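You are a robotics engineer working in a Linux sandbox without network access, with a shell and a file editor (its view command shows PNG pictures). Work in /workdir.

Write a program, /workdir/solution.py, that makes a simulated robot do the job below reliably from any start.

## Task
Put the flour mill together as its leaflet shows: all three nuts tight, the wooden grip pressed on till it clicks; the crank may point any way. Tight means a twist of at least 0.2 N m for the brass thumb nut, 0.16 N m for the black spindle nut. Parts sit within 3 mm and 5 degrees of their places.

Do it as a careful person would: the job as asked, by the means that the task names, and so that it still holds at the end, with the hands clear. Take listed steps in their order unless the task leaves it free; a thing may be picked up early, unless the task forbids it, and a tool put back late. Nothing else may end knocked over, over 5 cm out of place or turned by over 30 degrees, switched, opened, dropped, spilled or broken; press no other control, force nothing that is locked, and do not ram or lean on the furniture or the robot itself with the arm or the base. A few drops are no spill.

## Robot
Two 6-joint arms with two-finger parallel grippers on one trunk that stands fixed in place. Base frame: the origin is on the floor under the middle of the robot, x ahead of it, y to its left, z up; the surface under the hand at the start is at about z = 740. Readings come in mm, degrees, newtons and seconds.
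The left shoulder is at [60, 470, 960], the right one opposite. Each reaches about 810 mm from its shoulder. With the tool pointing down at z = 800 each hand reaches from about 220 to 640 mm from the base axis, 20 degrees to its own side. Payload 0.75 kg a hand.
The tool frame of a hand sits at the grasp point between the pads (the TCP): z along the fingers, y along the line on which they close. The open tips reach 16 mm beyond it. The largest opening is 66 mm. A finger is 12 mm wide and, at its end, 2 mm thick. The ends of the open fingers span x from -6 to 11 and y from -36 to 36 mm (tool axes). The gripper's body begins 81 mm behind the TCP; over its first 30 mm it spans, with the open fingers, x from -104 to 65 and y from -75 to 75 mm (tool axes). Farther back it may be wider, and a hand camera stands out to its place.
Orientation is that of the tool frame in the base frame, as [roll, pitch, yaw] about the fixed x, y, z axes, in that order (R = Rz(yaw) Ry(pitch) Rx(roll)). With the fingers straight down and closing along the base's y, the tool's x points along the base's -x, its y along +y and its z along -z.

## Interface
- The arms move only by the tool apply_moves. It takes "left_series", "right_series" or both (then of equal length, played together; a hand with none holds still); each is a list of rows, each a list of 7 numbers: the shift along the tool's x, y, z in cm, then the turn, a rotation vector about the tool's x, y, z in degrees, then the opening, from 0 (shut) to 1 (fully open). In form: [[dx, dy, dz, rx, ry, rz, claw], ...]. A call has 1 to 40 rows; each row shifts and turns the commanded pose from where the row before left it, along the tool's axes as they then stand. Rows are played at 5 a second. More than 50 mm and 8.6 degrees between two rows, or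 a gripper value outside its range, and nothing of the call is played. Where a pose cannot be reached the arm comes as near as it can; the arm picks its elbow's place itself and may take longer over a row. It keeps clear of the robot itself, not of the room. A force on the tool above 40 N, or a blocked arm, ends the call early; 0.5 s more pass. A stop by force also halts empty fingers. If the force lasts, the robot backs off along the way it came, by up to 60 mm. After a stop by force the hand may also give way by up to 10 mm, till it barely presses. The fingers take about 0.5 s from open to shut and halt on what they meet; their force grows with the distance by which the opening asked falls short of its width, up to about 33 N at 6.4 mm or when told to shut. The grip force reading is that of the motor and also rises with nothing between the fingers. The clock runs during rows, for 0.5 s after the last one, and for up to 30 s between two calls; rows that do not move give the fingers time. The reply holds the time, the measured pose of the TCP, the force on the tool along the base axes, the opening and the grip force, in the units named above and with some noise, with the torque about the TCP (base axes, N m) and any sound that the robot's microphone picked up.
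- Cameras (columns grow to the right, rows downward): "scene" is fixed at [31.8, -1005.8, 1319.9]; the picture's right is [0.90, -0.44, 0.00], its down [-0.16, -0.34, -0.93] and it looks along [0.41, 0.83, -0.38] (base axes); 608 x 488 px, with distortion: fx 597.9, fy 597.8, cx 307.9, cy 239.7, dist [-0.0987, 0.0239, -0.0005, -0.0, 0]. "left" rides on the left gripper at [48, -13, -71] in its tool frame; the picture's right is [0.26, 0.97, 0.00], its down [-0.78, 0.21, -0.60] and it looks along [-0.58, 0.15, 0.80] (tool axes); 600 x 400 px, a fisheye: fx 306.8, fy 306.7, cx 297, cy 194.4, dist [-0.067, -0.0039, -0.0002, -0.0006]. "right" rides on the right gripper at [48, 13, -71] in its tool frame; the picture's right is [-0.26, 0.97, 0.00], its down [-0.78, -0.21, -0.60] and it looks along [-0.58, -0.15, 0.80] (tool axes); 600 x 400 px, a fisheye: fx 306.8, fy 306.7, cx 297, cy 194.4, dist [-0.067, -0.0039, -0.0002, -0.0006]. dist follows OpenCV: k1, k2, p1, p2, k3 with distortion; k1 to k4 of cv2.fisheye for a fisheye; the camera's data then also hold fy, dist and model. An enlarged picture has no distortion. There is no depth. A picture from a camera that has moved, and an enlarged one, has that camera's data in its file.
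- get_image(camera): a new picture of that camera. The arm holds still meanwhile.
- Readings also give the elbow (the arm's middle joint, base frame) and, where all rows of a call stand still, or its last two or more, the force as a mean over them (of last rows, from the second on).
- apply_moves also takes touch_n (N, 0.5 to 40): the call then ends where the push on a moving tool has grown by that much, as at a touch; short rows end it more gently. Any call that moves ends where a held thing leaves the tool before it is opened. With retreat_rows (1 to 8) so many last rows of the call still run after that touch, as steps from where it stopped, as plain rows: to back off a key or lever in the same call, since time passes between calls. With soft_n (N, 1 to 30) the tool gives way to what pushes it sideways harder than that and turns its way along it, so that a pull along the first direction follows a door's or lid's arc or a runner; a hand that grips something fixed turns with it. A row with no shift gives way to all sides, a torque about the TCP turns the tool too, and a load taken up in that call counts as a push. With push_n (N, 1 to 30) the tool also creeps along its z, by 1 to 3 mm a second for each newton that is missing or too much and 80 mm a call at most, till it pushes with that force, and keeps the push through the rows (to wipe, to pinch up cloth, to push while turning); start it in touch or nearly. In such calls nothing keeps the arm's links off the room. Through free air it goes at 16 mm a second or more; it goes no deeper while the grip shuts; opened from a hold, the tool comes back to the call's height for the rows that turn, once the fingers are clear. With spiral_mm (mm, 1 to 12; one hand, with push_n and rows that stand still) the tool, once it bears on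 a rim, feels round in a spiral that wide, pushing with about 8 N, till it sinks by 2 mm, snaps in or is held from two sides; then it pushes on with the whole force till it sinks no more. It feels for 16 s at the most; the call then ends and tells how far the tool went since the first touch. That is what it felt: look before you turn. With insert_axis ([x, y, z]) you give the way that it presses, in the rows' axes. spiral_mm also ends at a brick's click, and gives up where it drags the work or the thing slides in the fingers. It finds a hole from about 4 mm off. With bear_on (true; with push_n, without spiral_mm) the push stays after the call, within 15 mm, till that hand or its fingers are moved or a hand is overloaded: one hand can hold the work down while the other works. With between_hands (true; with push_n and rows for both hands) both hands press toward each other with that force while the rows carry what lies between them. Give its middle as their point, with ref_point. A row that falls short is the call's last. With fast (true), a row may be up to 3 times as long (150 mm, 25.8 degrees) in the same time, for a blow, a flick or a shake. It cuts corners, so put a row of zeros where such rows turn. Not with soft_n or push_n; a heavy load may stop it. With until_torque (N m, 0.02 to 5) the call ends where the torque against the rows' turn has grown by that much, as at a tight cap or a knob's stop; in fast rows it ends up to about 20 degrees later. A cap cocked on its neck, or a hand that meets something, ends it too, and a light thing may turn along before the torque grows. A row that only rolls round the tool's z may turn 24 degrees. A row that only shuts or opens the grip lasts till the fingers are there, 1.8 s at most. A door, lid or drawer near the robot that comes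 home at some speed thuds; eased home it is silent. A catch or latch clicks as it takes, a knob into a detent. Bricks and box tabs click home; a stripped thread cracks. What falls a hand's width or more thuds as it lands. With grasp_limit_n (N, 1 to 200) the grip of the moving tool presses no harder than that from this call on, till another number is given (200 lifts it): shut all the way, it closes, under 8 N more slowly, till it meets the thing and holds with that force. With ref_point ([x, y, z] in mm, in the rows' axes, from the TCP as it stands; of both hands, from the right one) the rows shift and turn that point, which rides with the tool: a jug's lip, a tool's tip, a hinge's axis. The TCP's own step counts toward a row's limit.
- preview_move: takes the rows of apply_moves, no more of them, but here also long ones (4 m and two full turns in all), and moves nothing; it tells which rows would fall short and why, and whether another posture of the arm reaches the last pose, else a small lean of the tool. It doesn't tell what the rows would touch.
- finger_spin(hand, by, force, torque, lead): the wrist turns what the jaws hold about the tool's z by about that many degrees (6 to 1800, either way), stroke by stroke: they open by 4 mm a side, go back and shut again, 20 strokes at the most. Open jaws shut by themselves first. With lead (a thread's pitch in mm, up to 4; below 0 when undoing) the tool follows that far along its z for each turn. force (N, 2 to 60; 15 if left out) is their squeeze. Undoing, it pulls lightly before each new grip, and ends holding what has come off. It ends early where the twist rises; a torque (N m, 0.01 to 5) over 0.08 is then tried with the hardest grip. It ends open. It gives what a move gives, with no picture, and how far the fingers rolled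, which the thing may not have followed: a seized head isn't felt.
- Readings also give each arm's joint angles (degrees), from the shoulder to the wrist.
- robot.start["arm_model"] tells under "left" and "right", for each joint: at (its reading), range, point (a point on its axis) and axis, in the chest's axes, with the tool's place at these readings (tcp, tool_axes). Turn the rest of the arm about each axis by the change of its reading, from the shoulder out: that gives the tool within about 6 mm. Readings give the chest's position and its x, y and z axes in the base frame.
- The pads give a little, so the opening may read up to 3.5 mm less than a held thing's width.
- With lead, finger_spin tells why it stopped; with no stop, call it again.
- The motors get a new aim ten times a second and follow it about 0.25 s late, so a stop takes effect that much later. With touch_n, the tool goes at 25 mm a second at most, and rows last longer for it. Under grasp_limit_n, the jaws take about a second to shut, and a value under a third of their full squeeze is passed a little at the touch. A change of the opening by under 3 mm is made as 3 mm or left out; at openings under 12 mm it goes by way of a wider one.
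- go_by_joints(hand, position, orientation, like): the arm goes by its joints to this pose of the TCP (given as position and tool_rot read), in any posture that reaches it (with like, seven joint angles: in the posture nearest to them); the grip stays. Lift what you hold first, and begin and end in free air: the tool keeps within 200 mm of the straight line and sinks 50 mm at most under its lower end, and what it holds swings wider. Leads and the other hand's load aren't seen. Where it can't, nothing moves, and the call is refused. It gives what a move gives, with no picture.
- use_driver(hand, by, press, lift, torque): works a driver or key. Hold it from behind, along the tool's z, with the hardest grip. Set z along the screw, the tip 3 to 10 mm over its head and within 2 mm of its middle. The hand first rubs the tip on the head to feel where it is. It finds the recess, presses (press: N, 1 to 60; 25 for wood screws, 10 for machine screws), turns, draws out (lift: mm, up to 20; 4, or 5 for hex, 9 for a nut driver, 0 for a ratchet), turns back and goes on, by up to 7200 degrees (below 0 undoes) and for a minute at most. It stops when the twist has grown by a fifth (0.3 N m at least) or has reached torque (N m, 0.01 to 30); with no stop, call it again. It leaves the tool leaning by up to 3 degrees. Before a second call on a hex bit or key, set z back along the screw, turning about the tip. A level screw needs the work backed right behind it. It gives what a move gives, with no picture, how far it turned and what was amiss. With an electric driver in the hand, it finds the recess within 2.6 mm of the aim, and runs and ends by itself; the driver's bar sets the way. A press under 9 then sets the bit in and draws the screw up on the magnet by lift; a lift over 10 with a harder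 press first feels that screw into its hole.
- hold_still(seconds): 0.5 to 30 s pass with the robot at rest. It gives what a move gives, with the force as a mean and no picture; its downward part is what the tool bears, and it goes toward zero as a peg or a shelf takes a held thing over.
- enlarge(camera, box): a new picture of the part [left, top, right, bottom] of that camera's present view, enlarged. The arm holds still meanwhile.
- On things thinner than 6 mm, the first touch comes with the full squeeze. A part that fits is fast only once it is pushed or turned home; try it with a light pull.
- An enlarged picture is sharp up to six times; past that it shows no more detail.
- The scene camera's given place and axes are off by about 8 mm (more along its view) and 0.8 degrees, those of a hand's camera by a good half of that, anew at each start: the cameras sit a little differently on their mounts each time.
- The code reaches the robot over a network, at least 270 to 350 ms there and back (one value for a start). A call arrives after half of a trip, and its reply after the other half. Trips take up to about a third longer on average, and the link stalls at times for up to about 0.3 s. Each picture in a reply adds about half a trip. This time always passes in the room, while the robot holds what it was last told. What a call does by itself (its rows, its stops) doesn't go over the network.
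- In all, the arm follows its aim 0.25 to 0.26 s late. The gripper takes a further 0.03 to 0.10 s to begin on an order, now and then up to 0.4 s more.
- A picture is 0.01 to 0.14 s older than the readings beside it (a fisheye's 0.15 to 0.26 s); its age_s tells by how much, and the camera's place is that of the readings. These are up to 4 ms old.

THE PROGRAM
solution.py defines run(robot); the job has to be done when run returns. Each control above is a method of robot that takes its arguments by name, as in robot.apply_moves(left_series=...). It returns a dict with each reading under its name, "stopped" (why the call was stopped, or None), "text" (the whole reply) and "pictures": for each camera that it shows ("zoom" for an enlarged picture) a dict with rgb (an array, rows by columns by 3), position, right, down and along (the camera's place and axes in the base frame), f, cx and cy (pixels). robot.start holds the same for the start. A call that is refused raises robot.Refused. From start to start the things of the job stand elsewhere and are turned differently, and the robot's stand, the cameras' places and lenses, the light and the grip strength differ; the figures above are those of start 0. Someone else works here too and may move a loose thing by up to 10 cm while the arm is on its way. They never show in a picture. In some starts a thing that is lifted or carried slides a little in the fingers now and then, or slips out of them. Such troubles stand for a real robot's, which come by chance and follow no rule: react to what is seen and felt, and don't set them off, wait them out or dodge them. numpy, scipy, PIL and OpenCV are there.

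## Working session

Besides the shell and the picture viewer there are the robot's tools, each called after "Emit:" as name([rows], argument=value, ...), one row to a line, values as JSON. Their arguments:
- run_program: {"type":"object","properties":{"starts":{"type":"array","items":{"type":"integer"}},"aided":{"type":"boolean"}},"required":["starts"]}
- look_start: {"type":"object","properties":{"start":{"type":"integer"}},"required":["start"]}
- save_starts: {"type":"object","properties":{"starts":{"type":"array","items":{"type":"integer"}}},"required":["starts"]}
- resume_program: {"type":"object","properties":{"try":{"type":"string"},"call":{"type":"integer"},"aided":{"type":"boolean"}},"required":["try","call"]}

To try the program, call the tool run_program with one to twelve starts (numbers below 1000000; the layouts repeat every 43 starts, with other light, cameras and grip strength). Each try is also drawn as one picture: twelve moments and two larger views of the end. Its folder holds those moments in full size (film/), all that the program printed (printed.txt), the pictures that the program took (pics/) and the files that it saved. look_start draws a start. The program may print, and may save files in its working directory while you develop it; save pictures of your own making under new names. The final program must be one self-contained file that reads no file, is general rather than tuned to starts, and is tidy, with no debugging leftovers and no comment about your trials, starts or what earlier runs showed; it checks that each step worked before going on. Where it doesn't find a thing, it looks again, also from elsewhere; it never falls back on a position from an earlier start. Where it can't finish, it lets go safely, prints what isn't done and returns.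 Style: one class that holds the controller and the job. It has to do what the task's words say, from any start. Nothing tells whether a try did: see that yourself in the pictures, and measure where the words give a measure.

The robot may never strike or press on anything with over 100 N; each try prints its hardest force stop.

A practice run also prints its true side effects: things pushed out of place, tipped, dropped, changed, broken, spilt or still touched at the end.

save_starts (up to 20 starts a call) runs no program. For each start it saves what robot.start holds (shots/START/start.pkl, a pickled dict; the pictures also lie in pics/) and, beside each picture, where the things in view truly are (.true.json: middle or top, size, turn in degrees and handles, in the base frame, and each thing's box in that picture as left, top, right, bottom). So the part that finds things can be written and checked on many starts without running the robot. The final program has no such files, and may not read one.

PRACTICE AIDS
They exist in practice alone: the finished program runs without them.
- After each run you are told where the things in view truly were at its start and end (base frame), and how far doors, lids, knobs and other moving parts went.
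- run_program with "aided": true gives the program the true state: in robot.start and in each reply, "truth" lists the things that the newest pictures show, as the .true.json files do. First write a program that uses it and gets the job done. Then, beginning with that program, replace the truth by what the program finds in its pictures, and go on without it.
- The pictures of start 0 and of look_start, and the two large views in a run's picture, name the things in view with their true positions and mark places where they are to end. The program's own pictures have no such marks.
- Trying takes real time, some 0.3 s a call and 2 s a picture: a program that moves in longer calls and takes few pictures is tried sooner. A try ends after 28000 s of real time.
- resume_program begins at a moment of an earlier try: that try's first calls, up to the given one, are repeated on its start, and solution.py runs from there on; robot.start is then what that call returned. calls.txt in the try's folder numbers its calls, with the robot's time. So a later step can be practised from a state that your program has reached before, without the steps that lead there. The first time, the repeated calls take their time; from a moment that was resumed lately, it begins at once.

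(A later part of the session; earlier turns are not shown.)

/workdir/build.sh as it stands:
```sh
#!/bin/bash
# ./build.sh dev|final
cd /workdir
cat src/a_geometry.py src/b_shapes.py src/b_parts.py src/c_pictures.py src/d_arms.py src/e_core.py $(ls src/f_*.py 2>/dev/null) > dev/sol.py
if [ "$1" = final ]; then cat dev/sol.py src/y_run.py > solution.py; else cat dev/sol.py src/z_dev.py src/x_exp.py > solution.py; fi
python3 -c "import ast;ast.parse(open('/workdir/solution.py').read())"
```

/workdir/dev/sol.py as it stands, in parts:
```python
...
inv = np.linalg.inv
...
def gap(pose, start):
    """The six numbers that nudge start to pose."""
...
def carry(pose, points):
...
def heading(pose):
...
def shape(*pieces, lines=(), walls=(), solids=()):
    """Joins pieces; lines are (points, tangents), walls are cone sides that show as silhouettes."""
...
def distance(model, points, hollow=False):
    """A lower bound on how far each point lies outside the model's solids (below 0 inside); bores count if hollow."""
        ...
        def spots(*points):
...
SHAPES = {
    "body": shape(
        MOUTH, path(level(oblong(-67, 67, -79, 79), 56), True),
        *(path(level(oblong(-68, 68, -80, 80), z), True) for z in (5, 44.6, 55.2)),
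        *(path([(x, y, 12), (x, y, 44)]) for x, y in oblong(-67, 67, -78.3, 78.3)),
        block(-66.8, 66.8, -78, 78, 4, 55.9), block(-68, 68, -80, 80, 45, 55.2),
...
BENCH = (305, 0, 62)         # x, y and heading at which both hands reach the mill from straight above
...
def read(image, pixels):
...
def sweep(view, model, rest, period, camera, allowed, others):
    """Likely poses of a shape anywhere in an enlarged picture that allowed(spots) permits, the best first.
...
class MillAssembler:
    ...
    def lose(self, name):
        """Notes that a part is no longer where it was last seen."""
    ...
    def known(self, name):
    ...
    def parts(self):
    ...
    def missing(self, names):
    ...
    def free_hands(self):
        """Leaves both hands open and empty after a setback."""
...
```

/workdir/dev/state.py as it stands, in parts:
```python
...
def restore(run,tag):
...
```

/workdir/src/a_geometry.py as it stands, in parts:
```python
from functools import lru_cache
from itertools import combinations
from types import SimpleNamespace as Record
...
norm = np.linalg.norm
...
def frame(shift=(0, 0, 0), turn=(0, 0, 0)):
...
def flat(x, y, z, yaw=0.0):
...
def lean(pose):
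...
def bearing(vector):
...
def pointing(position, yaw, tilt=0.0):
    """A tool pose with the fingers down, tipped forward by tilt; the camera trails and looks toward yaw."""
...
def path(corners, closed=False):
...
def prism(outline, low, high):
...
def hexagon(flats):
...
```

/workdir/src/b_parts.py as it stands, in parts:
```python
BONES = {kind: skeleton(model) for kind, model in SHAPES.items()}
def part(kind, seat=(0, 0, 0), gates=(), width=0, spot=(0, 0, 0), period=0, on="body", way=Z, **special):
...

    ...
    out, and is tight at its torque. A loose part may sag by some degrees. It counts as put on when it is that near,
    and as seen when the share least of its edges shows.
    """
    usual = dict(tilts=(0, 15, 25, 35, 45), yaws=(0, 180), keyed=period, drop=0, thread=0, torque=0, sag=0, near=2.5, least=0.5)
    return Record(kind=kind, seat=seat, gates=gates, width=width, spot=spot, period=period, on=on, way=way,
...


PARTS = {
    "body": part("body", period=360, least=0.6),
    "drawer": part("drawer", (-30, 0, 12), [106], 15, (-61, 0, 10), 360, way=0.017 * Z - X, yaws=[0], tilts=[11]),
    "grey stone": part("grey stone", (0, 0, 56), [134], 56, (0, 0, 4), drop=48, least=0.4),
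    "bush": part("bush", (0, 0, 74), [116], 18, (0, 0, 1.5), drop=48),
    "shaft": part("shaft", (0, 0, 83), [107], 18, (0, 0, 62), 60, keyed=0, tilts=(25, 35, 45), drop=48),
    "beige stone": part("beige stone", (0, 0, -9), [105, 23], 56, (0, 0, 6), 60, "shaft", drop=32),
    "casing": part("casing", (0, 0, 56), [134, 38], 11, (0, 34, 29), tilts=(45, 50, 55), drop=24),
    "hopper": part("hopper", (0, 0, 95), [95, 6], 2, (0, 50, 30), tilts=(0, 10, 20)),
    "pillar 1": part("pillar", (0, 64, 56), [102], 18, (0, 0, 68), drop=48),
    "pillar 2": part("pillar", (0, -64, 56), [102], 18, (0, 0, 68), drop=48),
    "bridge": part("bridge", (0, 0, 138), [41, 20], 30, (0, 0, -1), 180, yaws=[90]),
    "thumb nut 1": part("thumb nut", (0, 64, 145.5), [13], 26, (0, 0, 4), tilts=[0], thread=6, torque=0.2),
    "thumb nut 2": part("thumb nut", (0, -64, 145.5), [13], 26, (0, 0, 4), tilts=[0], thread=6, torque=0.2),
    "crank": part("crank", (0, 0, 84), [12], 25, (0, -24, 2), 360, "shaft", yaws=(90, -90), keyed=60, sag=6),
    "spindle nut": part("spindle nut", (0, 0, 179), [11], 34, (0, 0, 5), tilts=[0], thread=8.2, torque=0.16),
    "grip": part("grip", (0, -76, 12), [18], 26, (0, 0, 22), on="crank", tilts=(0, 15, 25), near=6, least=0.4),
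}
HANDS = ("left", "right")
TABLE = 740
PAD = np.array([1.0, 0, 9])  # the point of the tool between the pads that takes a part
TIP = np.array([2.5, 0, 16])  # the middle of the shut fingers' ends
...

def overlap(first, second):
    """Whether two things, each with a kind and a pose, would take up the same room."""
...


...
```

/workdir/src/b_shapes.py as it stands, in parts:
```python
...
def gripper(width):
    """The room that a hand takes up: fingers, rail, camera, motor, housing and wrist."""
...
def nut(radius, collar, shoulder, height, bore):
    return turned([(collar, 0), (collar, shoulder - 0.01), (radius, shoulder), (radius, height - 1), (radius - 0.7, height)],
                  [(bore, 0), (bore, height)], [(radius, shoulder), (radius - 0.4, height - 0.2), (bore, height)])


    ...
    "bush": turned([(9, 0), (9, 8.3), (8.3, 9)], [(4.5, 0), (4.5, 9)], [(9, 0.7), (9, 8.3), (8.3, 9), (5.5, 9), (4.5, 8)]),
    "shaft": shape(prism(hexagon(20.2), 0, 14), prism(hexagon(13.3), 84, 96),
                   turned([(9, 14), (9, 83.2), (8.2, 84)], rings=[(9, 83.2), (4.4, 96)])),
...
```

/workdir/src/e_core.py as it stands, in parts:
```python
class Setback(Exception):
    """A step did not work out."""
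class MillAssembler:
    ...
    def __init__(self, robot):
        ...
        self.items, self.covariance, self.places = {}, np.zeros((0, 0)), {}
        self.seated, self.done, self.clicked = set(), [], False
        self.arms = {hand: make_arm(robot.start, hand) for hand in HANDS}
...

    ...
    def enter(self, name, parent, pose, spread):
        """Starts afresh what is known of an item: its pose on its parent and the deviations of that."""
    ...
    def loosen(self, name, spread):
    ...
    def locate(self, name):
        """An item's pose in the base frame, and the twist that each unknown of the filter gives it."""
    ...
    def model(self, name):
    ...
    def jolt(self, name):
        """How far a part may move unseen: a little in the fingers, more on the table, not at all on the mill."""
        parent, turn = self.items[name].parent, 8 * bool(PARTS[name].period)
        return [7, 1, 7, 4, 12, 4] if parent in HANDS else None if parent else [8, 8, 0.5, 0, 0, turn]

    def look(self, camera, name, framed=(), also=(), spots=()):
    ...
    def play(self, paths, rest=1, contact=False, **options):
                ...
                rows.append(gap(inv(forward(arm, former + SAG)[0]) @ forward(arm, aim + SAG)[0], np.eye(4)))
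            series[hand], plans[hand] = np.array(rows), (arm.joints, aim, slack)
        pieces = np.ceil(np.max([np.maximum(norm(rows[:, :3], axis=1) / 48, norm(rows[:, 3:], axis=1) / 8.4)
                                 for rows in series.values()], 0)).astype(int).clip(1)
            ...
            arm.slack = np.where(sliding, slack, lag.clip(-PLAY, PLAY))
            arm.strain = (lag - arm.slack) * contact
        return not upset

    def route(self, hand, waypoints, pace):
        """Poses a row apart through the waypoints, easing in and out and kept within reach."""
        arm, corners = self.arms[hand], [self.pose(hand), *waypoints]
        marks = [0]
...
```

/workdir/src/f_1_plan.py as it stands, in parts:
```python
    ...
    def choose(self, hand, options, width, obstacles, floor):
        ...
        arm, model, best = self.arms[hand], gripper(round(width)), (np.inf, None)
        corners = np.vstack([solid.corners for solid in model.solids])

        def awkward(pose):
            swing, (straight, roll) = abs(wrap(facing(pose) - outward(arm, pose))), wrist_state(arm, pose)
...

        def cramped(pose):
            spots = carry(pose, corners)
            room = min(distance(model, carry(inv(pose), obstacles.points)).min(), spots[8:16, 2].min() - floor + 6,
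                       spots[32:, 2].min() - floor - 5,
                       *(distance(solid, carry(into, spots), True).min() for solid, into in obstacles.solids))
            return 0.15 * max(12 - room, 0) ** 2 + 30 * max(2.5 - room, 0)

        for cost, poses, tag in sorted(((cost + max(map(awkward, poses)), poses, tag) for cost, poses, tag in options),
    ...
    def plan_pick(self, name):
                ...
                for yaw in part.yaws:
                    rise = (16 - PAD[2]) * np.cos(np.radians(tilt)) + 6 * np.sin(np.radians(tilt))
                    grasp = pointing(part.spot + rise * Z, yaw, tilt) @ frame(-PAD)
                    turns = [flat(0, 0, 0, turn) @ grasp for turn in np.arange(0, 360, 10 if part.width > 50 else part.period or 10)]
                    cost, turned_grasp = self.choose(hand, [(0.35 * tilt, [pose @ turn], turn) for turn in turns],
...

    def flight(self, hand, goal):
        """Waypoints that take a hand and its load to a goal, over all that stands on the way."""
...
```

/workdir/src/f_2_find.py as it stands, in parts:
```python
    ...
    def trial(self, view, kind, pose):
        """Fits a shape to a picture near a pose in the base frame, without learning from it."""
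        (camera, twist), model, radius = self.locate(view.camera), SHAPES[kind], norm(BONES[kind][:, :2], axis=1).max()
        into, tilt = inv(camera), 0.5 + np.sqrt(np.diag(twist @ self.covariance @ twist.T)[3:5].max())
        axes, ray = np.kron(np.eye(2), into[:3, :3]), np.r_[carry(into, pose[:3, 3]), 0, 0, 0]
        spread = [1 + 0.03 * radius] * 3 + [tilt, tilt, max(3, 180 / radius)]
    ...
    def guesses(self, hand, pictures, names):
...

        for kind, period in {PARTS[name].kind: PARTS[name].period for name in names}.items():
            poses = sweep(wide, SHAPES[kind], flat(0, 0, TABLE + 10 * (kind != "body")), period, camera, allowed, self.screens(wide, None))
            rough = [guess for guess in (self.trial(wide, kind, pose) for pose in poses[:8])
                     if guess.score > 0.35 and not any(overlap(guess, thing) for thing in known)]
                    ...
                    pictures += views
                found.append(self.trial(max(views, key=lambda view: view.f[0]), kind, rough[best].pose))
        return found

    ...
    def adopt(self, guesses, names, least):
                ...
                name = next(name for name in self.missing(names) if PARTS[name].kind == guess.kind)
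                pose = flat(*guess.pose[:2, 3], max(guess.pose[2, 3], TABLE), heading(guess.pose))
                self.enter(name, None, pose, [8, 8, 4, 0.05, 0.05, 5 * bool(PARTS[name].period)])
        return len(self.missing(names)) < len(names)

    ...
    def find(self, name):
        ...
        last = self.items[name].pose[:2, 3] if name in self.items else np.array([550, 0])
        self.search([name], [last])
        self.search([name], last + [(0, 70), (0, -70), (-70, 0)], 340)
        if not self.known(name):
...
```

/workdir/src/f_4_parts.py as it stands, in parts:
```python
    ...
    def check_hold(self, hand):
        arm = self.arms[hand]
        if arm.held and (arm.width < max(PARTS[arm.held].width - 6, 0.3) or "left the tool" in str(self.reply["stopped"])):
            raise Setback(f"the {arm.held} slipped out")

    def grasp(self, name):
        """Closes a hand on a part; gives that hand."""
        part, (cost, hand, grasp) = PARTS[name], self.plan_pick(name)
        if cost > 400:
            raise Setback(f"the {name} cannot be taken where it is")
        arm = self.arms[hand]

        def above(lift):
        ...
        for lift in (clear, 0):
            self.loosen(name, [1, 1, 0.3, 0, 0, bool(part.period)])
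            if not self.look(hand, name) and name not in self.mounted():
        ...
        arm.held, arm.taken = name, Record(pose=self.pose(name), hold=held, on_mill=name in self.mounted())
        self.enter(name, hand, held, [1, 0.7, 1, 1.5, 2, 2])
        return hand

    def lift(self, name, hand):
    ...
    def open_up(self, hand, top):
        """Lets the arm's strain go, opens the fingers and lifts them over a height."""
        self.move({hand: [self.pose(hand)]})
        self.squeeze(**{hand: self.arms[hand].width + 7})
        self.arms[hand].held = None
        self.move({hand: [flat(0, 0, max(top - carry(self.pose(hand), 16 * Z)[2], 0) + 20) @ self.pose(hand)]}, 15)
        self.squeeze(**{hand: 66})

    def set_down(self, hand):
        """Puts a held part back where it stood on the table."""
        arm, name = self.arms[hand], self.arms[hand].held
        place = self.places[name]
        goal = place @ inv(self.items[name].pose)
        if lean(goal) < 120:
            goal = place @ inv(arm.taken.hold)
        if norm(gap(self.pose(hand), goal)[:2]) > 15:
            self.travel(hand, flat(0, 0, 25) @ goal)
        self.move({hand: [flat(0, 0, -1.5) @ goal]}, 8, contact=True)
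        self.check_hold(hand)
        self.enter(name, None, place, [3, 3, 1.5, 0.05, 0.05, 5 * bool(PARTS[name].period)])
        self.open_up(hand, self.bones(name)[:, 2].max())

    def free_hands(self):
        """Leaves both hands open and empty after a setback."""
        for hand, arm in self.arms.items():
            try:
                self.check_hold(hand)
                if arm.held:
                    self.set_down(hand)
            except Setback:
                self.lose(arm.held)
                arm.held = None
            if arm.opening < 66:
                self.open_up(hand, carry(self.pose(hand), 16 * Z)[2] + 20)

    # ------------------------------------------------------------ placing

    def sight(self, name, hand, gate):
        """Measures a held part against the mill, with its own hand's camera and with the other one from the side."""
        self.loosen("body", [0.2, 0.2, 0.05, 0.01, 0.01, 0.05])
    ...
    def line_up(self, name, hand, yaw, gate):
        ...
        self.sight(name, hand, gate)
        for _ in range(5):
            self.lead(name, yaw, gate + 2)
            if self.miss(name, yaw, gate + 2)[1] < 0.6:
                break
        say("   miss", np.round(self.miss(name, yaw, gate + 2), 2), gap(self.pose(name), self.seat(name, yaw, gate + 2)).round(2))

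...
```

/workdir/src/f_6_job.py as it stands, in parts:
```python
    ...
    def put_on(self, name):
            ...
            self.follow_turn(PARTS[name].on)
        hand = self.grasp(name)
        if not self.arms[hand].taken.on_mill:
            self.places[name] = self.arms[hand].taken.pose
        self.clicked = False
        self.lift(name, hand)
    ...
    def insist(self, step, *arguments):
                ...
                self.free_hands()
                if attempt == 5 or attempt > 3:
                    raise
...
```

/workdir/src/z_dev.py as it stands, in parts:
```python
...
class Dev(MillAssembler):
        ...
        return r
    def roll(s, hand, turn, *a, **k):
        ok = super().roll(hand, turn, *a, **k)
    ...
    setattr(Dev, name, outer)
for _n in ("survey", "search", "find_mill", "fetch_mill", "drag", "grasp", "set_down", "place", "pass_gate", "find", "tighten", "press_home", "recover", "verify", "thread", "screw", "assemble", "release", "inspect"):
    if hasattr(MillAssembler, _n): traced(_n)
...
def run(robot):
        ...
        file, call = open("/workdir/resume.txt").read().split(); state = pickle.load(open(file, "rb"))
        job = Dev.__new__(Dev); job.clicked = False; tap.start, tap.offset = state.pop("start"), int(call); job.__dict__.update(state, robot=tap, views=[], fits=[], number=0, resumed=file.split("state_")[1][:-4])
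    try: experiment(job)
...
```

```bash
cd /workdir && cp -r src src_bak7 && python3 - <<'E'
import re
def sub(file, old, new, count=1):
    s=open('src/'+file).read()
    assert s.count(old)>=1, (file, old)
    open('src/'+file,'w').write(s.replace(old,new,count))
# strain never pulls along the way
sub('e_core.py', '''            series[hand], plans[hand] = np.array(rows), (arm.joints, aim, slack)
''','''            series[hand], plans[hand] = np.array(rows), (arm.joints, aim, slack)
''')
sub('e_core.py', '''            arm.strain = (lag - arm.slack) * contact
''','''            arm.strain = (lag - arm.slack) * contact
            jacobian = arm.effects[:, :6]
            way = jacobian[:3] @ (aim - before)
            overshoot = min(way @ jacobian[:3] @ arm.strain, 0) * way / (way @ way + 1e-9)
            arm.strain -= np.linalg.lstsq(jacobian, np.r_[overshoot, 0, 0, 0], rcond=1e-3)[0]
''')
s=open('src/f_1_plan.py').read(); print(s[:200])
sub('f_1_plan.py', '''            spots = carry(pose, corners)
            room = min(distance(model, carry(inv(pose), obstacles.points)).min(), spots[8:16, 2].min() - floor + 6,
                       spots[32:, 2].min() - floor - 5,
                       *(distance(solid, carry(into, spots), True).min() for solid, into in obstacles.solids))
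            return 0.15 * max(12 - room, 0) ** 2 + 30 * max(2.5 - room, 0)
''','''            spots, points = carry(pose, corners), carry(inv(pose), obstacles.points)
            gaps = np.min([spots[:, 2] - floor + ground,
                           *(distance(solid, carry(into, spots), True) for solid, into in obstacles.solids)], 0)
            rooms = np.array([min(distance(shape(solids=solids), points).min(), own.min())
                              for solids, own in zip((model.solids[:1], model.solids[1:2], model.solids[2:]), np.split(gaps, [16, 32]))])
            return (0.15 * (12 - rooms).clip(0) ** 2 + 30 * (2.5 - rooms).clip(0)).sum()
''')
sub('f_1_plan.py', '''        corners = np.vstack([solid.corners for solid in model.solids])
''','''        corners = np.vstack([solid.corners for solid in model.solids])
        ground = np.select([corners[:, 2] > -40, np.arange(len(corners)) < 32], [np.inf, 6], -5)
''')
sub('b_parts.py', '[41, 20], 30', '[41, 29, 20], 30')
E
grep -n "def choose" -A32 src/f_1_plan.py | head -50
```

```text
    # ------------------------------------------------------------ planning

    def bones(self, name):
        return carry(self.pose(name), BONES[PARTS[name].kind])

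    def obstacles(self, near, b
14:    def choose(self, hand, options, width, obstacles, floor):
15-        """The cheapest of (cost, tool poses, tag) once reach and clearance are counted in, as (cost, tag)."""
16-        arm, model, best = self.arms[hand], gripper(round(width)), (np.inf, None)
17-        corners = np.vstack([solid.corners for solid in model.solids])
18-        ground = np.select([corners[:, 2] > -40, np.arange(len(corners)) < 32], [np.inf, 6], -5)
19-
20-        def awkward(pose):
21-            swing, (straight, roll) = abs(wrap(facing(pose) - outward(arm, pose))), wrist_state(arm, pose)
22-            return (swing * (0.03 + 0.001 * (180 - lean(pose))) + 5 * max(abs(roll) - 150, swing - 160, 0)
23-                    + max(overreach(arm, pose) + 15, 0) ** 2 / 25 + max(straight + 5, 0) ** 2 / 3)
24-
25-        def cramped(pose):
26-            spots, points = carry(pose, corners), carry(inv(pose), obstacles.points)
27-            gaps = np.min([spots[:, 2] - floor + ground,
28-                           *(distance(solid, carry(into, spots), True) for solid, into in obstacles.solids)], 0)
29-            rooms = np.array([min(distance(shape(solids=solids), points).min(), own.min())
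30-                              for solids, own in zip((model.solids[:1], model.solids[1:2], model.solids[2:]), np.split(gaps, [16, 32]))])
31-            return (0.15 * (12 - rooms).clip(0) ** 2 + 30 * (2.5 - rooms).clip(0)).sum()
32-
33-        for cost, poses, tag in sorted(((cost + max(map(awkward, poses)), poses, tag) for cost, poses, tag in options),
34-                                       key=lambda option: option[0]):
35-            if cost >= best[0]:
36-                break
37-            worst = 0
38-            for pose in poses:
39-                worst = max(worst, cramped(pose))
40-                if cost + worst >= best[0]:
41-                    break
42-            else:
43-                best = cost + worst, tag
44-        return best
45-
46-    def seat(self, name, yaw, out=0.0):
```

```bash
cd /workdir && cat > /tmp/sub.py <<'E'
def sub(file, old, new, count=1):
    s=open('/workdir/src/'+file).read()
    assert s.count(old)>=1, (file, old)
    open('/workdir/src/'+file,'w').write(s.replace(old,new,count))
E
python3 - <<'E'
import sys; sys.path.insert(0,'/tmp')
from sub import sub
sub('f_1_plan.py','''            return (0.15 * (12 - rooms).clip(0) ** 2 + 30 * (2.5 - rooms).clip(0)).sum()
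''','''            return 0.15 * (12 - rooms).clip(0) ** 2 + 30 * (2.5 - rooms).clip(0)
''')
sub('f_1_plan.py','''        def cramped(pose):
''','''        def cramped(pose):
            """A cost for each finger and one for the rest of the hand."""
''')
sub('f_1_plan.py','''                worst = max(worst, cramped(pose))
                if cost + worst >= best[0]:
                    break
            else:
                best = cost + worst, tag
''','''                worst = np.maximum(worst, cramped(pose))
                if cost + worst.sum() >= best[0]:
                    break
            else:
                best = cost + worst.sum(), tag
''')
# grasps
sub('f_1_plan.py','''                    rise = (16 - PAD[2]) * np.cos(np.radians(tilt)) + 6 * np.sin(np.radians(tilt))
                    grasp = pointing(part.spot + rise * Z, yaw, tilt) @ frame(-PAD)
''','''                    grasp = pointing(part.spot + rise(tilt) * Z, yaw, tilt) @ frame(-PAD)
''')
sub('f_1_plan.py','''    def flight(self, hand, goal):''','''    def plan_turn(self, name):
        """The cost, hand and grasp that bring a fallen part a step nearer to upright, and the pose to lay it down in.

        Where the hand cannot get at it for that, the part is first laid as it is on the free strip of the table.
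        """
        part, pose, plans = PARTS[name], self.pose(name), []
        step = np.argmin(np.abs(np.array(part.rests) - lean(pose)))
        tipped, height, radius = part.rests[step], *BONES[part.kind].max(0)[[2, 0]]
        turns = [flat(0, 0, 0, turn) for turn in (range(0, 360, 15) if tipped == 180 else [bearing(-pose[2])])]
        obstacles = self.obstacles(pose[:3, 3], [name])
        for hand, tilt, side, way in product(HANDS, tipped - np.arange(0, 61, 15), (1, -1), (1, -1)):
            along = part.spot[2] + rise(tilt)
            spot = min(radius - 11, 0), side * part.spot[1], along if tilt <= 90 else height + 2.5 - along
            grasp = pointing(spot, 90 - 90 * way, way * tilt) @ frame(-PAD)
            if side < 0 and not part.spot[1] or distance(gripper(part.width + 8), carry(inv(grasp), BONES[part.kind])).min() < 0:
                continue
            cost, turn = self.choose(hand, [(0.3 * (tipped - tilt), [pose @ turn @ grasp], turn) for turn in turns],
                                     min(part.width + 20, 66), obstacles, self.bones(name)[:, 2].min())
            options = []
            for y in np.array([280, 350, 210]) * np.sign(self.arms[hand].shoulder[1]):
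                site = np.array([300, y, TABLE])
                if all(norm(self.bones(key)[:, :2] - site[:2], axis=1).min() > 70 for key in self.parts() if key != name):
                    for next_tipped, swing in product(part.rests[step - 1:step + 1], range(-180, 180, 30)):
                        if abs(tilt - next_tipped) <= 60 and (next_tipped in (0, 180) or abs(swing) == 90):
                            place = flat(0, 0, 0, bearing(site - self.arms[hand].shoulder) + swing) @ resting(part.kind, next_tipped)
                            place = flat(*site - carry(place, spot) * [1, 1, 0]) @ place
                            options.append((150 * (next_tipped == tipped) + 0.03 * abs(abs(y) - 280), [place @ grasp], place))
            more, place = self.choose(hand, options, part.width + 8, self.obstacles(np.array([300, self.arms[hand].shoulder[1] * 0.6]), [name]), TABLE)
            if place is not None:
                plans.append((cost + more, hand, turn @ grasp, place @ inv(turn)))
        return min(plans, key=lambda plan: plan[0], default=(np.inf, None, None, None))

    def flight(self, hand, goal):''')
sub('a_geometry.py','from itertools import combinations','from itertools import combinations, product')
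sub('b_parts.py','''def overlap(first, second):''','''def rise(tilt):
    """How far the pads' point lies over the ends of the fingers when the tool is tilted."""
    return (TIP[2] - PAD[2]) * abs(np.cos(np.radians(tilt))) + 6 * abs(np.sin(np.radians(tilt)))


def resting(kind, tipped):
    """The pose of a shape that rests on the plane z = 0, tipped over by an angle."""
    pose = frame(turn=(0, tipped, 0))
    pose[2, 3] = -carry(pose, BONES[kind])[:, 2].min() * bool(tipped)
    return pose


def overlap(first, second):''')
sub('b_parts.py','''near=2.5, least=0.5)''','''near=2.5, least=0.5,
                 rests=(0,))''')
sub('b_parts.py','''and as seen when the share least of its edges shows.
''','''and as seen when the share least of its edges shows. Once it has fallen it may lie tipped by any angle of rests.
''')
sub('b_parts.py','drop=48, least=0.4)','drop=48, least=0.4, rests=(0, 90))')
sub('b_parts.py','(0, 0, 1.5), drop=48)','(0, 0, 1.5), drop=48, rests=(0, 90))')
sub('b_parts.py','tilts=(25, 35, 45), drop=48)','tilts=(25, 35, 45), drop=48, rests=(0, 90))')
sub('b_parts.py','"shaft", drop=32)','"shaft", drop=32, rests=(0, 90))')
sub('b_parts.py','tilts=(45, 50, 55), drop=24)','tilts=(45, 50, 55), drop=24, rests=(0, 90, 180))')
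sub('b_parts.py','(0, 0, 68), drop=48)','(0, 0, 68), drop=48, rests=(0, 90))',2)
sub('b_parts.py','thread=6, torque=0.2)','thread=6, torque=0.2, rests=(0, 90, 180))',2)
sub('b_parts.py','thread=8.2, torque=0.16)','thread=8.2, torque=0.16, rests=(0, 90, 180))')
sub('b_parts.py','near=6, least=0.4)','near=6, least=0.4, rests=(0, 85))')
sub('b_shapes.py','''[(radius, shoulder), (radius - 0.4, height - 0.2), (bore, height)])''','''[(radius, shoulder), (radius - 0.4, height - 0.2), (bore, height), (collar, 0), (bore, 0)])''')
sub('b_shapes.py','''prism(hexagon(20.2), 0, 14), prism(hexagon(13.3), 84, 96),''','''prism(hexagon(20.2), 0, 14), prism(hexagon(13.3), 84, 96),''')
E
grep -n "rings\|hexagon" src/b_shapes.py | head -20; cat dev/replay.py | head -60; cat dev/state.py
```

```text
28:    return turned([(radius, 56), (radius, top - 2), (0.65 * radius, top)], rings=[(0.65 * radius, top), (radius, 56)], at=(0, y))
57:    "shaft": shape(prism(hexagon(20.2), 0, 14), prism(hexagon(13.3), 84, 96),
58:                   turned([(9, 14), (9, 83.2), (8.2, 84)], rings=[(9, 83.2), (4.4, 96)])),
60:                         path(level(hexagon(21.2), 20), True)),
67:                   path(level(hexagon(14.2), 12), True), turned([(4, 12), (4, 29), (3, 30)], rings=[(3, 30)], at=(0, -76))),
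70:    "grip": turned([(10, 0), (10, 20), (13, 23), (13, 35.5), (9, 38), (3, 40)], rings=[(10, 0.2), (13, 23), (13, 35.5)]),
import sys,pickle,os,glob,json,numpy as np,cv2
sys.path.insert(0,'/workdir/dev')
np.set_printoptions(precision=2, suppress=True, linewidth=220)
NAMES={'red mill body':'body','flour drawer':'drawer','grey millstone':'grey stone','brass bush':'bush','drive shaft':'shaft','beige millstone':'beige stone','wooden stone casing':'casing','copper hopper':'hopper','black pillar':'pillar','red bridge bar':'bridge','mill crank':'crank','brass thumb nut':'thumb nut','black spindle nut':'spindle nut','wooden crank grip':'grip'}
def rgb(f): return cv2.imread(f)[...,::-1].copy()
class Run:
    """calls, fits and pictures (1-based view numbers) of a dev run"""
    class Refused(Exception): pass
    def __init__(s,run):
        s.dir=d=f'/workdir/runs/{run}'; s.calls,s.fits=pickle.load(open(d+'/tap.pkl','rb'))
        files=sorted(glob.glob(d+'/pics/*.png'),key=lambda f:int(os.path.basename(f).split('_')[0]))
        s.start=s.calls[0][2]; s.shots=[None]; files=[f for f in files if not os.path.basename(f).startswith('000_')]
        for c,p in s.start['pictures'].items(): p['rgb']=rgb(f'{d}/pics/000_{c}.png') if os.path.exists(f'{d}/pics/000_{c}.png') else None
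        files=files[len(files)-sum(len(r['pictures']) for _,_,r in s.calls[1:]):]
        for k,(name,kw,r) in enumerate(s.calls[1:],1):
            for c,p in r['pictures'].items(): p['file']=files[len(s.shots)-1]; p['camera']=kw['camera']; p['call']=k; s.shots.append(p)
        s.k=0
    def picture(s,n): return dict(s.shots[n],rgb=rgb(s.shots[n]['file']))
    def __getattr__(s,name):
        def call(**kw):
            s.k+=1; n,_,r=s.calls[s.k]; assert n==name,(s.k,n,name)
            return dict(r,pictures={c:dict(p,rgb=rgb(p['file'])) for c,p in r['pictures'].items()})
        return call
def truth(start):
    import sol
    out=[]
    for t in json.load(open(f'/workdir/shots/{start%43}/pics/000_scene.true.json'))['things']:
        if t['name'] in NAMES:
            n=NAMES[t['name']]; T=sol.flat(*t['centre'][:2],t['foot_top_z'][0],t['yaw']+90)
            out.append((n,T@sol.flat(2,38,0) if n=='crank' else T))
    return out
def sheet(ims,out,cols=3):
    h=max(i.shape[0] for i in ims); w=max(i.shape[1] for i in ims)
    W=np.zeros((h*((len(ims)+cols-1)//cols),w*cols,3),'u1')
    for k,i in enumerate(ims): W[k//cols*h:k//cols*h+i.shape[0],k%cols*w:k%cols*w+i.shape[1]]=i
    cv2.imwrite(out,W[...,::-1])
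import sys; sys.path.insert(0,'/workdir/dev')
from replay import *; from sol import *
def restore(run,tag):
    d=pickle.load(open(f'/workdir/runs/{run}/state_{tag}.pkl','rb')); s=MillAssembler.__new__(MillAssembler); s.__dict__.update(d); return s
```

```bash
cd /workdir && python3 - <<'E'
import sys; sys.path.insert(0,'/tmp')
from sub import sub
s=open('src/f_1_plan.py').read()
a=s.index('    def plan_turn'); b=s.index('    def flight')
s=s[:a]+'''    def plan_lay(self, name, hand, grasp, leans):
        """The cost and pose for laying a part down on the free strip of the table, tipped by the first of two angles if that can be."""
        part, shoulder, options = PARTS[name], self.arms[hand].shoulder, []
        sites = [np.array([300, np.copysign(y, shoulder[1]), TABLE]) for y in (280, 350, 210)]
        obstacles = self.obstacles(sites[0], [name])
        for (rank, site), tipped, swing in product(enumerate(sites), leans, range(-180, 180, 30)):
            place = flat(0, 0, 0, bearing(site - shoulder) + swing) @ resting(part.kind, tipped)
            place = flat(*site - carry(place @ grasp, PAD) * [1, 1, 0]) @ place
            if (lean(place @ grasp) > 119 and (tipped % 180 == 0 or abs(swing) == 90)
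                    and norm(obstacles.points[:, :2] - site[:2], axis=1).min() > 70):
                options.append((150 * (tipped != leans[0]) + 3 * rank, [place @ grasp], place))
        return self.choose(hand, options, part.width + 8, obstacles, TABLE)

    def plan_turn(self, name):
        """The cost, hand and grasp that bring a fallen part a step nearer to upright, and the pose to lay it down in."""
        part, pose, bones, plans = PARTS[name], self.pose(name), BONES[PARTS[name].kind], [(np.inf, None, None, None)]
        step = np.argmin(np.abs(np.array(part.rests) - lean(pose)))
        tipped, obstacles = part.rests[step], self.obstacles(pose[:3, 3], [name])
        turns = [flat(0, 0, 0, turn) for turn in (range(0, 360, 15) if tipped == 180 else [bearing(-pose[2])])]
        for hand, tilt, way, y in product(HANDS, tipped - np.arange(0, 61, 15), (1, -1), {part.spot[1], -part.spot[1]}):
            z = part.spot[2] + rise(tilt)
            spot = min(abs(y) + part.width / 2 - 11, 0), y, z if tilt <= 90 else bones[:, 2].max() + 2.5 - z
            grasp = pointing(spot, 90 - 90 * way, way * tilt) @ frame(-PAD)
            if distance(gripper(part.width + 8), carry(inv(grasp), bones)).min() > 0:
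                cost, turn = self.choose(hand, [(0.3 * (tipped - tilt), [pose @ turn @ grasp], turn) for turn in turns],
                                         min(part.width + 20, 66), obstacles, self.bones(name)[:, 2].min())
                more, place = self.plan_lay(name, hand, grasp, part.rests[step - 1:step + 1])
                if place is not None:
                    plans.append((cost + more, hand, turn @ grasp, place @ inv(turn)))
        return min(plans, key=lambda plan: plan[0])

'''+s[b:]
open('src/f_1_plan.py','w').write(s)

sub('e_core.py','self.seated, self.done, self.clicked = set(), [], False','self.seated, self.fallen, self.done, self.clicked = set(), set(), [], False')
sub('e_core.py','''        parent, turn = self.items[name].parent, 8 * bool(PARTS[name].period)
        return [7, 1, 7, 4, 12, 4] if parent in HANDS else None if parent else [8, 8, 0.5, 0, 0, turn]
''','''        parent = self.items[name].parent
        return [7, 1, 7, 4, 12, 4] if parent in HANDS else None if parent else self.on_table(name, self.pose(name), 8, 0.5, 8)

    def on_table(self, name, pose, shift, height, turn):
        """The deviations of a loose part's pose; one that has fallen may lie askew."""
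        tilt = 0.05 + 0.3 * turn * (PARTS[name].kind in self.fallen)
        return [shift, shift, height, tilt, tilt, turn * bool(PARTS[name].period or 30 < lean(pose) < 150)]
''')
sub('f_2_find.py','''        (camera, twist), model, radius = self.locate(view.camera), SHAPES[kind], norm(BONES[kind][:, :2], axis=1).max()
        into, tilt = inv(camera), 0.5 + np.sqrt(np.diag(twist @ self.covariance @ twist.T)[3:5].max())
''','''        (camera, twist), model, radius = self.locate(view.camera), SHAPES[kind], norm(BONES[kind] @ pose[:2, :3].T, axis=1).max()
        into, tilt = inv(camera), 0.5 + 3 * (kind in self.fallen) + np.sqrt(np.diag(twist @ self.covariance @ twist.T)[3:5].max())
''')
sub('f_2_find.py','''        for kind, period in {PARTS[name].kind: PARTS[name].period for name in names}.items():
            poses = sweep(wide, SHAPES[kind], flat(0, 0, TABLE + 10 * (kind != "body")), period, camera, allowed, self.screens(wide, None))
''','''        cases = {(part.kind, tipped): 360 if tipped % 180 else part.period for part in map(PARTS.get, names)
                 for tipped in (part.rests if part.kind in self.fallen else [0])}
        for (kind, tipped), period in cases.items():
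            rest = flat(0, 0, TABLE + 10 * (kind != "body")) @ resting(kind, tipped) @ flat(0, 0, 0, tipped / 3)
            poses = sweep(wide, SHAPES[kind], rest, period, camera, allowed, self.screens(wide, None))
''')
sub('f_2_find.py','''                found.append(self.trial(max(views, key=lambda view: view.f[0]), kind, rough[best].pose))
''','''                view = max(views, key=lambda view: view.f[0])
                found.append(self.trial(view, kind, rough[best].pose))
                view.blurred, view.grains = {}, {}
''')
sub('f_2_find.py','''                pose = flat(*guess.pose[:2, 3], max(guess.pose[2, 3], TABLE), heading(guess.pose))
                self.enter(name, None, pose, [8, 8, 4, 0.05, 0.05, 5 * bool(PARTS[name].period)])
''','''                pose = guess.pose if guess.kind in self.fallen else flat(*guess.pose[:3, 3], heading(guess.pose))
                pose = flat(0, 0, max(TABLE - resting_height(guess.kind, pose), 0)) @ pose
                self.enter(name, None, pose, self.on_table(name, pose, 8, 4, 5))
''')
sub('f_2_find.py','''                pose = flat(0, 0, max(TABLE - resting_height(guess.kind, pose), 0)) @ pose
''','''                pose = flat(0, 0, max(TABLE - carry(pose, BONES[guess.kind])[:, 2].min(), 0)) @ pose
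''')
sub('f_2_find.py','''        self.search([name], [last])
''','''        self.fallen.add(PARTS[name].kind)
        self.search([name], [last])
''')
# picking
sub('f_4_parts.py','''    def grasp(self, name):
        """Closes a hand on a part; gives that hand."""
        part, (cost, hand, grasp) = PARTS[name], self.plan_pick(name)
        if cost > 400:
            raise Setback(f"the {name} cannot be taken where it is")
        arm = self.arms[hand]
''','''    def grasp(self, name, cost, hand, grasp):
        """Closes a hand on a part as planned."""
        if cost > 600:
            raise Setback(f"the {name} cannot be taken where it is")
        part, arm = PARTS[name], self.arms[hand]
''')
sub('f_4_parts.py','self.loosen(name, [1, 1, 0.3, 0, 0, bool(part.period)])','self.loosen(name, self.on_table(name, self.pose(name), 1, 0.3, 1))')
sub('f_4_parts.py','''        self.enter(name, hand, held, [1, 0.7, 1, 1.5, 2, 2])
        return hand
''','''        if not arm.taken.on_mill:
            self.places[name] = arm.taken.pose
        self.enter(name, hand, held, [1, 0.7, 1, 1.5, 2, 2])
''')
sub('f_4_parts.py','''        self.move({hand: [self.pose(hand)]})
        self.squeeze(**{hand: self.arms[hand].width + 7})
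        self.arms[hand].held = None
''','''        arm = self.arms[hand]
        self.move({hand: [self.pose(hand)]})
        self.squeeze(**{hand: max(arm.width, PARTS[arm.held].width if arm.held else 0) + 7})
        arm.held = None
''')
s=open('src/f_4_parts.py').read()
a=s.index('    def set_down'); b=s.index('    def free_hands')
s=s[:a]+'''    def set_down(self, hand):
        """Puts a held part down on its place on the table."""
        arm, name = self.arms[hand], self.arms[hand].held
        place = self.places[name]

        def above(lift):
            goal = place @ inv(self.items[name].pose)
            return flat(0, 0, lift) @ (goal if lean(goal) > 115 else place @ inv(arm.taken.hold))

        if norm(gap(self.pose(hand), above(0))[[0, 1, 3, 4, 5]]) > 20:
            self.travel(hand, above(25))
            self.look(hand, name)
        for lift, contact in ((6, False), (-1.5, True)):
            self.move({hand: [above(lift)]}, 8, contact=contact)
            self.check_hold(hand)
        self.enter(name, None, place, self.on_table(name, place, 3, 1.5, 5))
        self.open_up(hand, self.bones(name)[:, 2].max())

    def stand_up(self, name):
        """Turns a part that has fallen over upright again, a quarter turn at a time."""
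        for _ in range(5):
            if lean(self.pose(name)) < 40:
                return
            cost, hand, grasp, place = self.plan_turn(name)
            self.grasp(name, cost, hand, grasp)
            self.lift(name, hand)
            self.places[name] = place
            self.set_down(hand)
        raise Setback(f"the {name} does not stand up")

'''+s[b:]
open('src/f_4_parts.py','w').write(s)
sub('f_6_job.py','''        hand = self.grasp(name)
        if not self.arms[hand].taken.on_mill:
            self.places[name] = self.arms[hand].taken.pose
''','''        self.stand_up(name)
        cost, hand, grasp = self.plan_pick(name)
        self.grasp(name, cost, hand, grasp)
''')
sub('f_4_parts.py','''        for _ in range(5):
            self.lead(name, yaw, gate + 2)
            if self.miss(name, yaw, gate + 2)[1] < 0.6:
                break
''','''        for _ in range(6):
            out = self.lead(name, yaw, gate + 2)
            if out > gate + 4 and self.reply[hand + "_wrist_force"] @ self.pose("body")[:3, :3] @ PARTS[name].way > 11:
                gate = out
                self.lead(name, yaw, gate + 8)
            elif self.miss(name, yaw, gate + 2)[1] < 0.6:
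                break
''')
sub('z_dev.py','"survey", "search",','"survey", "stand_up", "search",')
sub('z_dev.py','job.clicked = False;','job.clicked = False; job.fallen = set();')
sub('z_dev.py','''    def roll(s,''','''    def plan_turn(s, name):
        t = time.process_time(); c, h, g, p = r = super().plan_turn(name)
        if h: say("   plan_turn", name, h, "cost %.1f lean %.0f -> %.0f tool tilt %.0f -> %.0f" % (c, lean(s.pose(name)), lean(p), 180 - lean(s.pose(name) @ g), 180 - lean(p @ g)), p[:3, 3].round(), "%.1fs" % (time.process_time() - t))
        return r
    def adopt(s, guesses, names, least):
        if s.fallen: say("   guesses", [(g.kind, round(g.score, 2), round(lean(g.pose)), *g.pose[:3, 3].round().tolist()) for g in sorted(guesses, key=lambda g: -g.score)[:5]])
        return super().adopt(guesses, names, least)
    def roll(s,''')
E
./build.sh dev; cat > /tmp/t_turn.py <<'E'
import sys,time; sys.path.insert(0,'/workdir/dev')
from state import *
rng=np.random.default_rng(0)
for name in ['shaft','pillar 1','grip','thumb nut 1','spindle nut','bush','grey stone','casing']:
    for trial in range(4):
        s=restore('039_start0','drawer'); s.fallen={PARTS[name].kind}
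        part=PARTS[name]; tipped=part.rests[-1 if trial%2 else 1]
        xy=s.pose(name)[:2,3]
        s.enter(name,None,flat(*xy,750,rng.uniform(0,360))@resting(part.kind,tipped)@flat(0,0,0,rng.uniform(0,360)),[1]*6)
        out=[]
        for k in range(5):
            if lean(s.pose(name))<40: break
            t=time.time(); c,h,g,p=s.plan_turn(name)
            if h is None: out.append('none'); break
            out.append('%s c%.0f %.0f->%.0f tool %.0f->%.0f %.1fs'%(h[0],c,lean(s.pose(name)),lean(p),180-lean(s.pose(name)@g),180-lean(p@g),time.time()-t))
            s.enter(name,None,p,[1]*6)
        print(name,out,'pick %.0f'%s.plan_pick(name)[0],flush=True)
E
timeout 500 python3 /tmp/t_turn.py
```

```text
shaft ['l c177 90->0 tool 30->60 0.2s'] pick 16
shaft ['l c961 90->90 tool 0->0 0.2s', 'l c17 90->0 tool 30->60 0.2s'] pick 14
shaft ['l c938 90->90 tool 0->0 0.2s', 'l c17 90->0 tool 30->60 0.2s'] pick 16
shaft ['l c138 90->0 tool 45->45 0.2s'] pick 15
pillar 1 ['r c375 90->0 tool 30->60 0.2s'] pick 4
pillar 1 ['r c1077 90->90 tool 0->0 0.2s', 'r c16 90->0 tool 30->60 0.2s'] pick 4
pillar 1 ['r c798 90->90 tool 0->0 0.2s', 'r c16 90->0 tool 30->60 0.2s'] pick 4
pillar 1 ['r c122 90->0 tool 30->60 0.2s'] pick 4
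grip ['r c34 85->0 tool 45->40 0.3s'] pick 0
grip ['r c142 85->0 tool 30->55 0.3s'] pick 0
grip ['r c34 85->0 tool 30->55 0.3s'] pick 0
grip ['r c27 85->0 tool 30->55 0.3s'] pick 0
thumb nut 1 ['r c156 90->90 tool 0->0 0.4s', 'r c33 90->0 tool 45->45 0.4s'] pick 0
thumb nut 1 ['r c27 180->90 tool 45->45 0.4s', 'r c33 90->0 tool 45->45 0.4s'] pick 0
thumb nut 1 ['r c28 90->0 tool 45->45 0.4s'] pick 0
thumb nut 1 ['r c27 180->90 tool 45->45 0.4s', 'r c33 90->0 tool 45->45 0.4s'] pick 0
spindle nut ['r c55 90->0 tool 45->45 0.4s'] pick 0
spindle nut ['r c22 180->90 tool 45->45 0.4s', 'r c33 90->0 tool 45->45 0.4s'] pick 0
spindle nut ['r c16 90->0 tool 45->45 0.4s'] pick 0
spindle nut ['r c23 180->90 tool 45->45 0.4s', 'r c33 90->0 tool 45->45 0.4s'] pick 0
bush ['l c33 90->0 tool 45->45 0.4s'] pick 18
bush ['l c35 90->0 tool 45->45 0.4s'] pick 18
bush ['l c50 90->0 tool 45->45 0.3s'] pick 18
bush ['l c24 90->0 tool 45->45 0.4s'] pick 18
grey stone ['l c155 90->90 tool 0->0 0.4s', 'l c33 90->0 tool 45->45 0.4s'] pick 20
grey stone ['l c43 90->0 tool 45->45 0.4s'] pick 20
grey stone ['l c153 90->90 tool 0->0 0.4s', 'l c33 90->0 tool 45->45 0.3s'] pick 20
grey stone ['l c16 90->0 tool 45->45 0.4s'] pick 20
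casing ['l c380 90->0 tool 60->30 0.1s'] pick 31
casing ['l c22 180->90 tool 45->45 0.4s', 'l c65 90->0 tool 60->30 0.1s'] pick 32
casing ['l c638 90->0 tool 60->30 0.1s'] pick 29
casing ['l c22 180->90 tool 45->45 0.4s', 'l c65 90->0 tool 60->30 0.1s'] pick 32
```

```bash
cd /workdir && python3 - <<'E'
import sys; sys.path.insert(0,'/tmp')
from sub import sub
sub('f_1_plan.py','''        for hand, tilt, way, y in product(HANDS, tipped - np.arange(0, 61, 15), (1, -1), {part.spot[1], -part.spot[1]}):
            z = part.spot[2] + rise(tilt)
''','''        for hand, tilt, way, y, low in product(HANDS, tipped - np.arange(0, 61, 15), (1, -1), {part.spot[1], -part.spot[1]},
                                               [part.spot[2], *np.arange(20, part.spot[2] - 10, 20)]):
            z = low + rise(tilt)
''')
E
cp src/x_exp.py src/x_full.txt
cat > src/x_exp.py <<'E'
def experiment(s):
    s.calibrate()
    s.insist(s.survey)
    say("note missing", s.missing(PARTS))
    s.insist(s.fetch_mill, BENCH); s.checkpoint("body")
    seed = int(abs(s.robot.start["left_position"][0]) * 10); rng = np.random.default_rng(seed)
    big = list(rng.permutation(["casing", "grey stone", "hopper", "crank", "bridge", "drawer", "bush"]))
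    for n in [str(rng.choice(["thumb nut 1", "spindle nut"])), "flip", str(rng.choice(["shaft", "pillar 1"])), "grip", *map(str, big[:2])]:
        try:
            if n == "flip":
                n = str(rng.choice(["thumb nut 2", "spindle nut"]))
                if not s.known(n): s.recover(n)
                s.stand_up(n)
                H = BONES[PARTS[n].kind][:, 2].max()
                s.items[n].pose = s.pose(n) @ frame((0, 0, H), (0, 180, 0)); look = s.look; s.look = lambda c, m, *a: True if m == n else look(c, m, *a)
                try: s.stand_up(n)
                finally: del s.look
                s.lose(n)
            else:
                if not s.known(n): s.recover(n)
                s.stand_up(n)
                cost, hand, grasp = s.plan_pick(n); s.grasp(n, cost, hand, grasp); s.lift(n, hand)
                tilt = rng.uniform(20, 60) * (n not in big or n == "bush") + rng.uniform(0, 25) * (n in big)
                T = flat(-rng.uniform(0, 60), -np.sign(s.pose(hand)[1, 3]) * rng.uniform(0, 50), rng.uniform(70, 110)) @ s.pose(hand)
                s.move({hand: [flat(0, 0, 90) @ s.pose(hand), T @ frame(turn=(0, tilt * (1 if lean(T) < 165 else rng.choice([-1, 1])), 0))]})
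                s.squeeze(**{hand: 66}); s.arms[hand].held = None; s.lose(n)
                s.robot.hold_still(seconds=2)
            say("note dropped", n, s.pose(n)[:3, 3].round())
            s.checkpoint("drop" + n)
            def step():
                if not s.known(n): s.recover(n); s.tell(n)
                s.stand_up(n)
                cost, hand, grasp = s.plan_pick(n); s.grasp(n, cost, hand, grasp); s.lift(n, hand); s.tell(n); s.set_down(hand)
            s.insist(step)
            say("note recovered", n)
        except Setback as e:
            say("note FAILED", n, e); s.free_hands()
    print("all done")
E
sed -i 's/if attempt == 5 or attempt > 3:/if attempt == 5 or attempt > 1:/' src/f_6_job.py; ./build.sh dev
```

```text
(no output)
```

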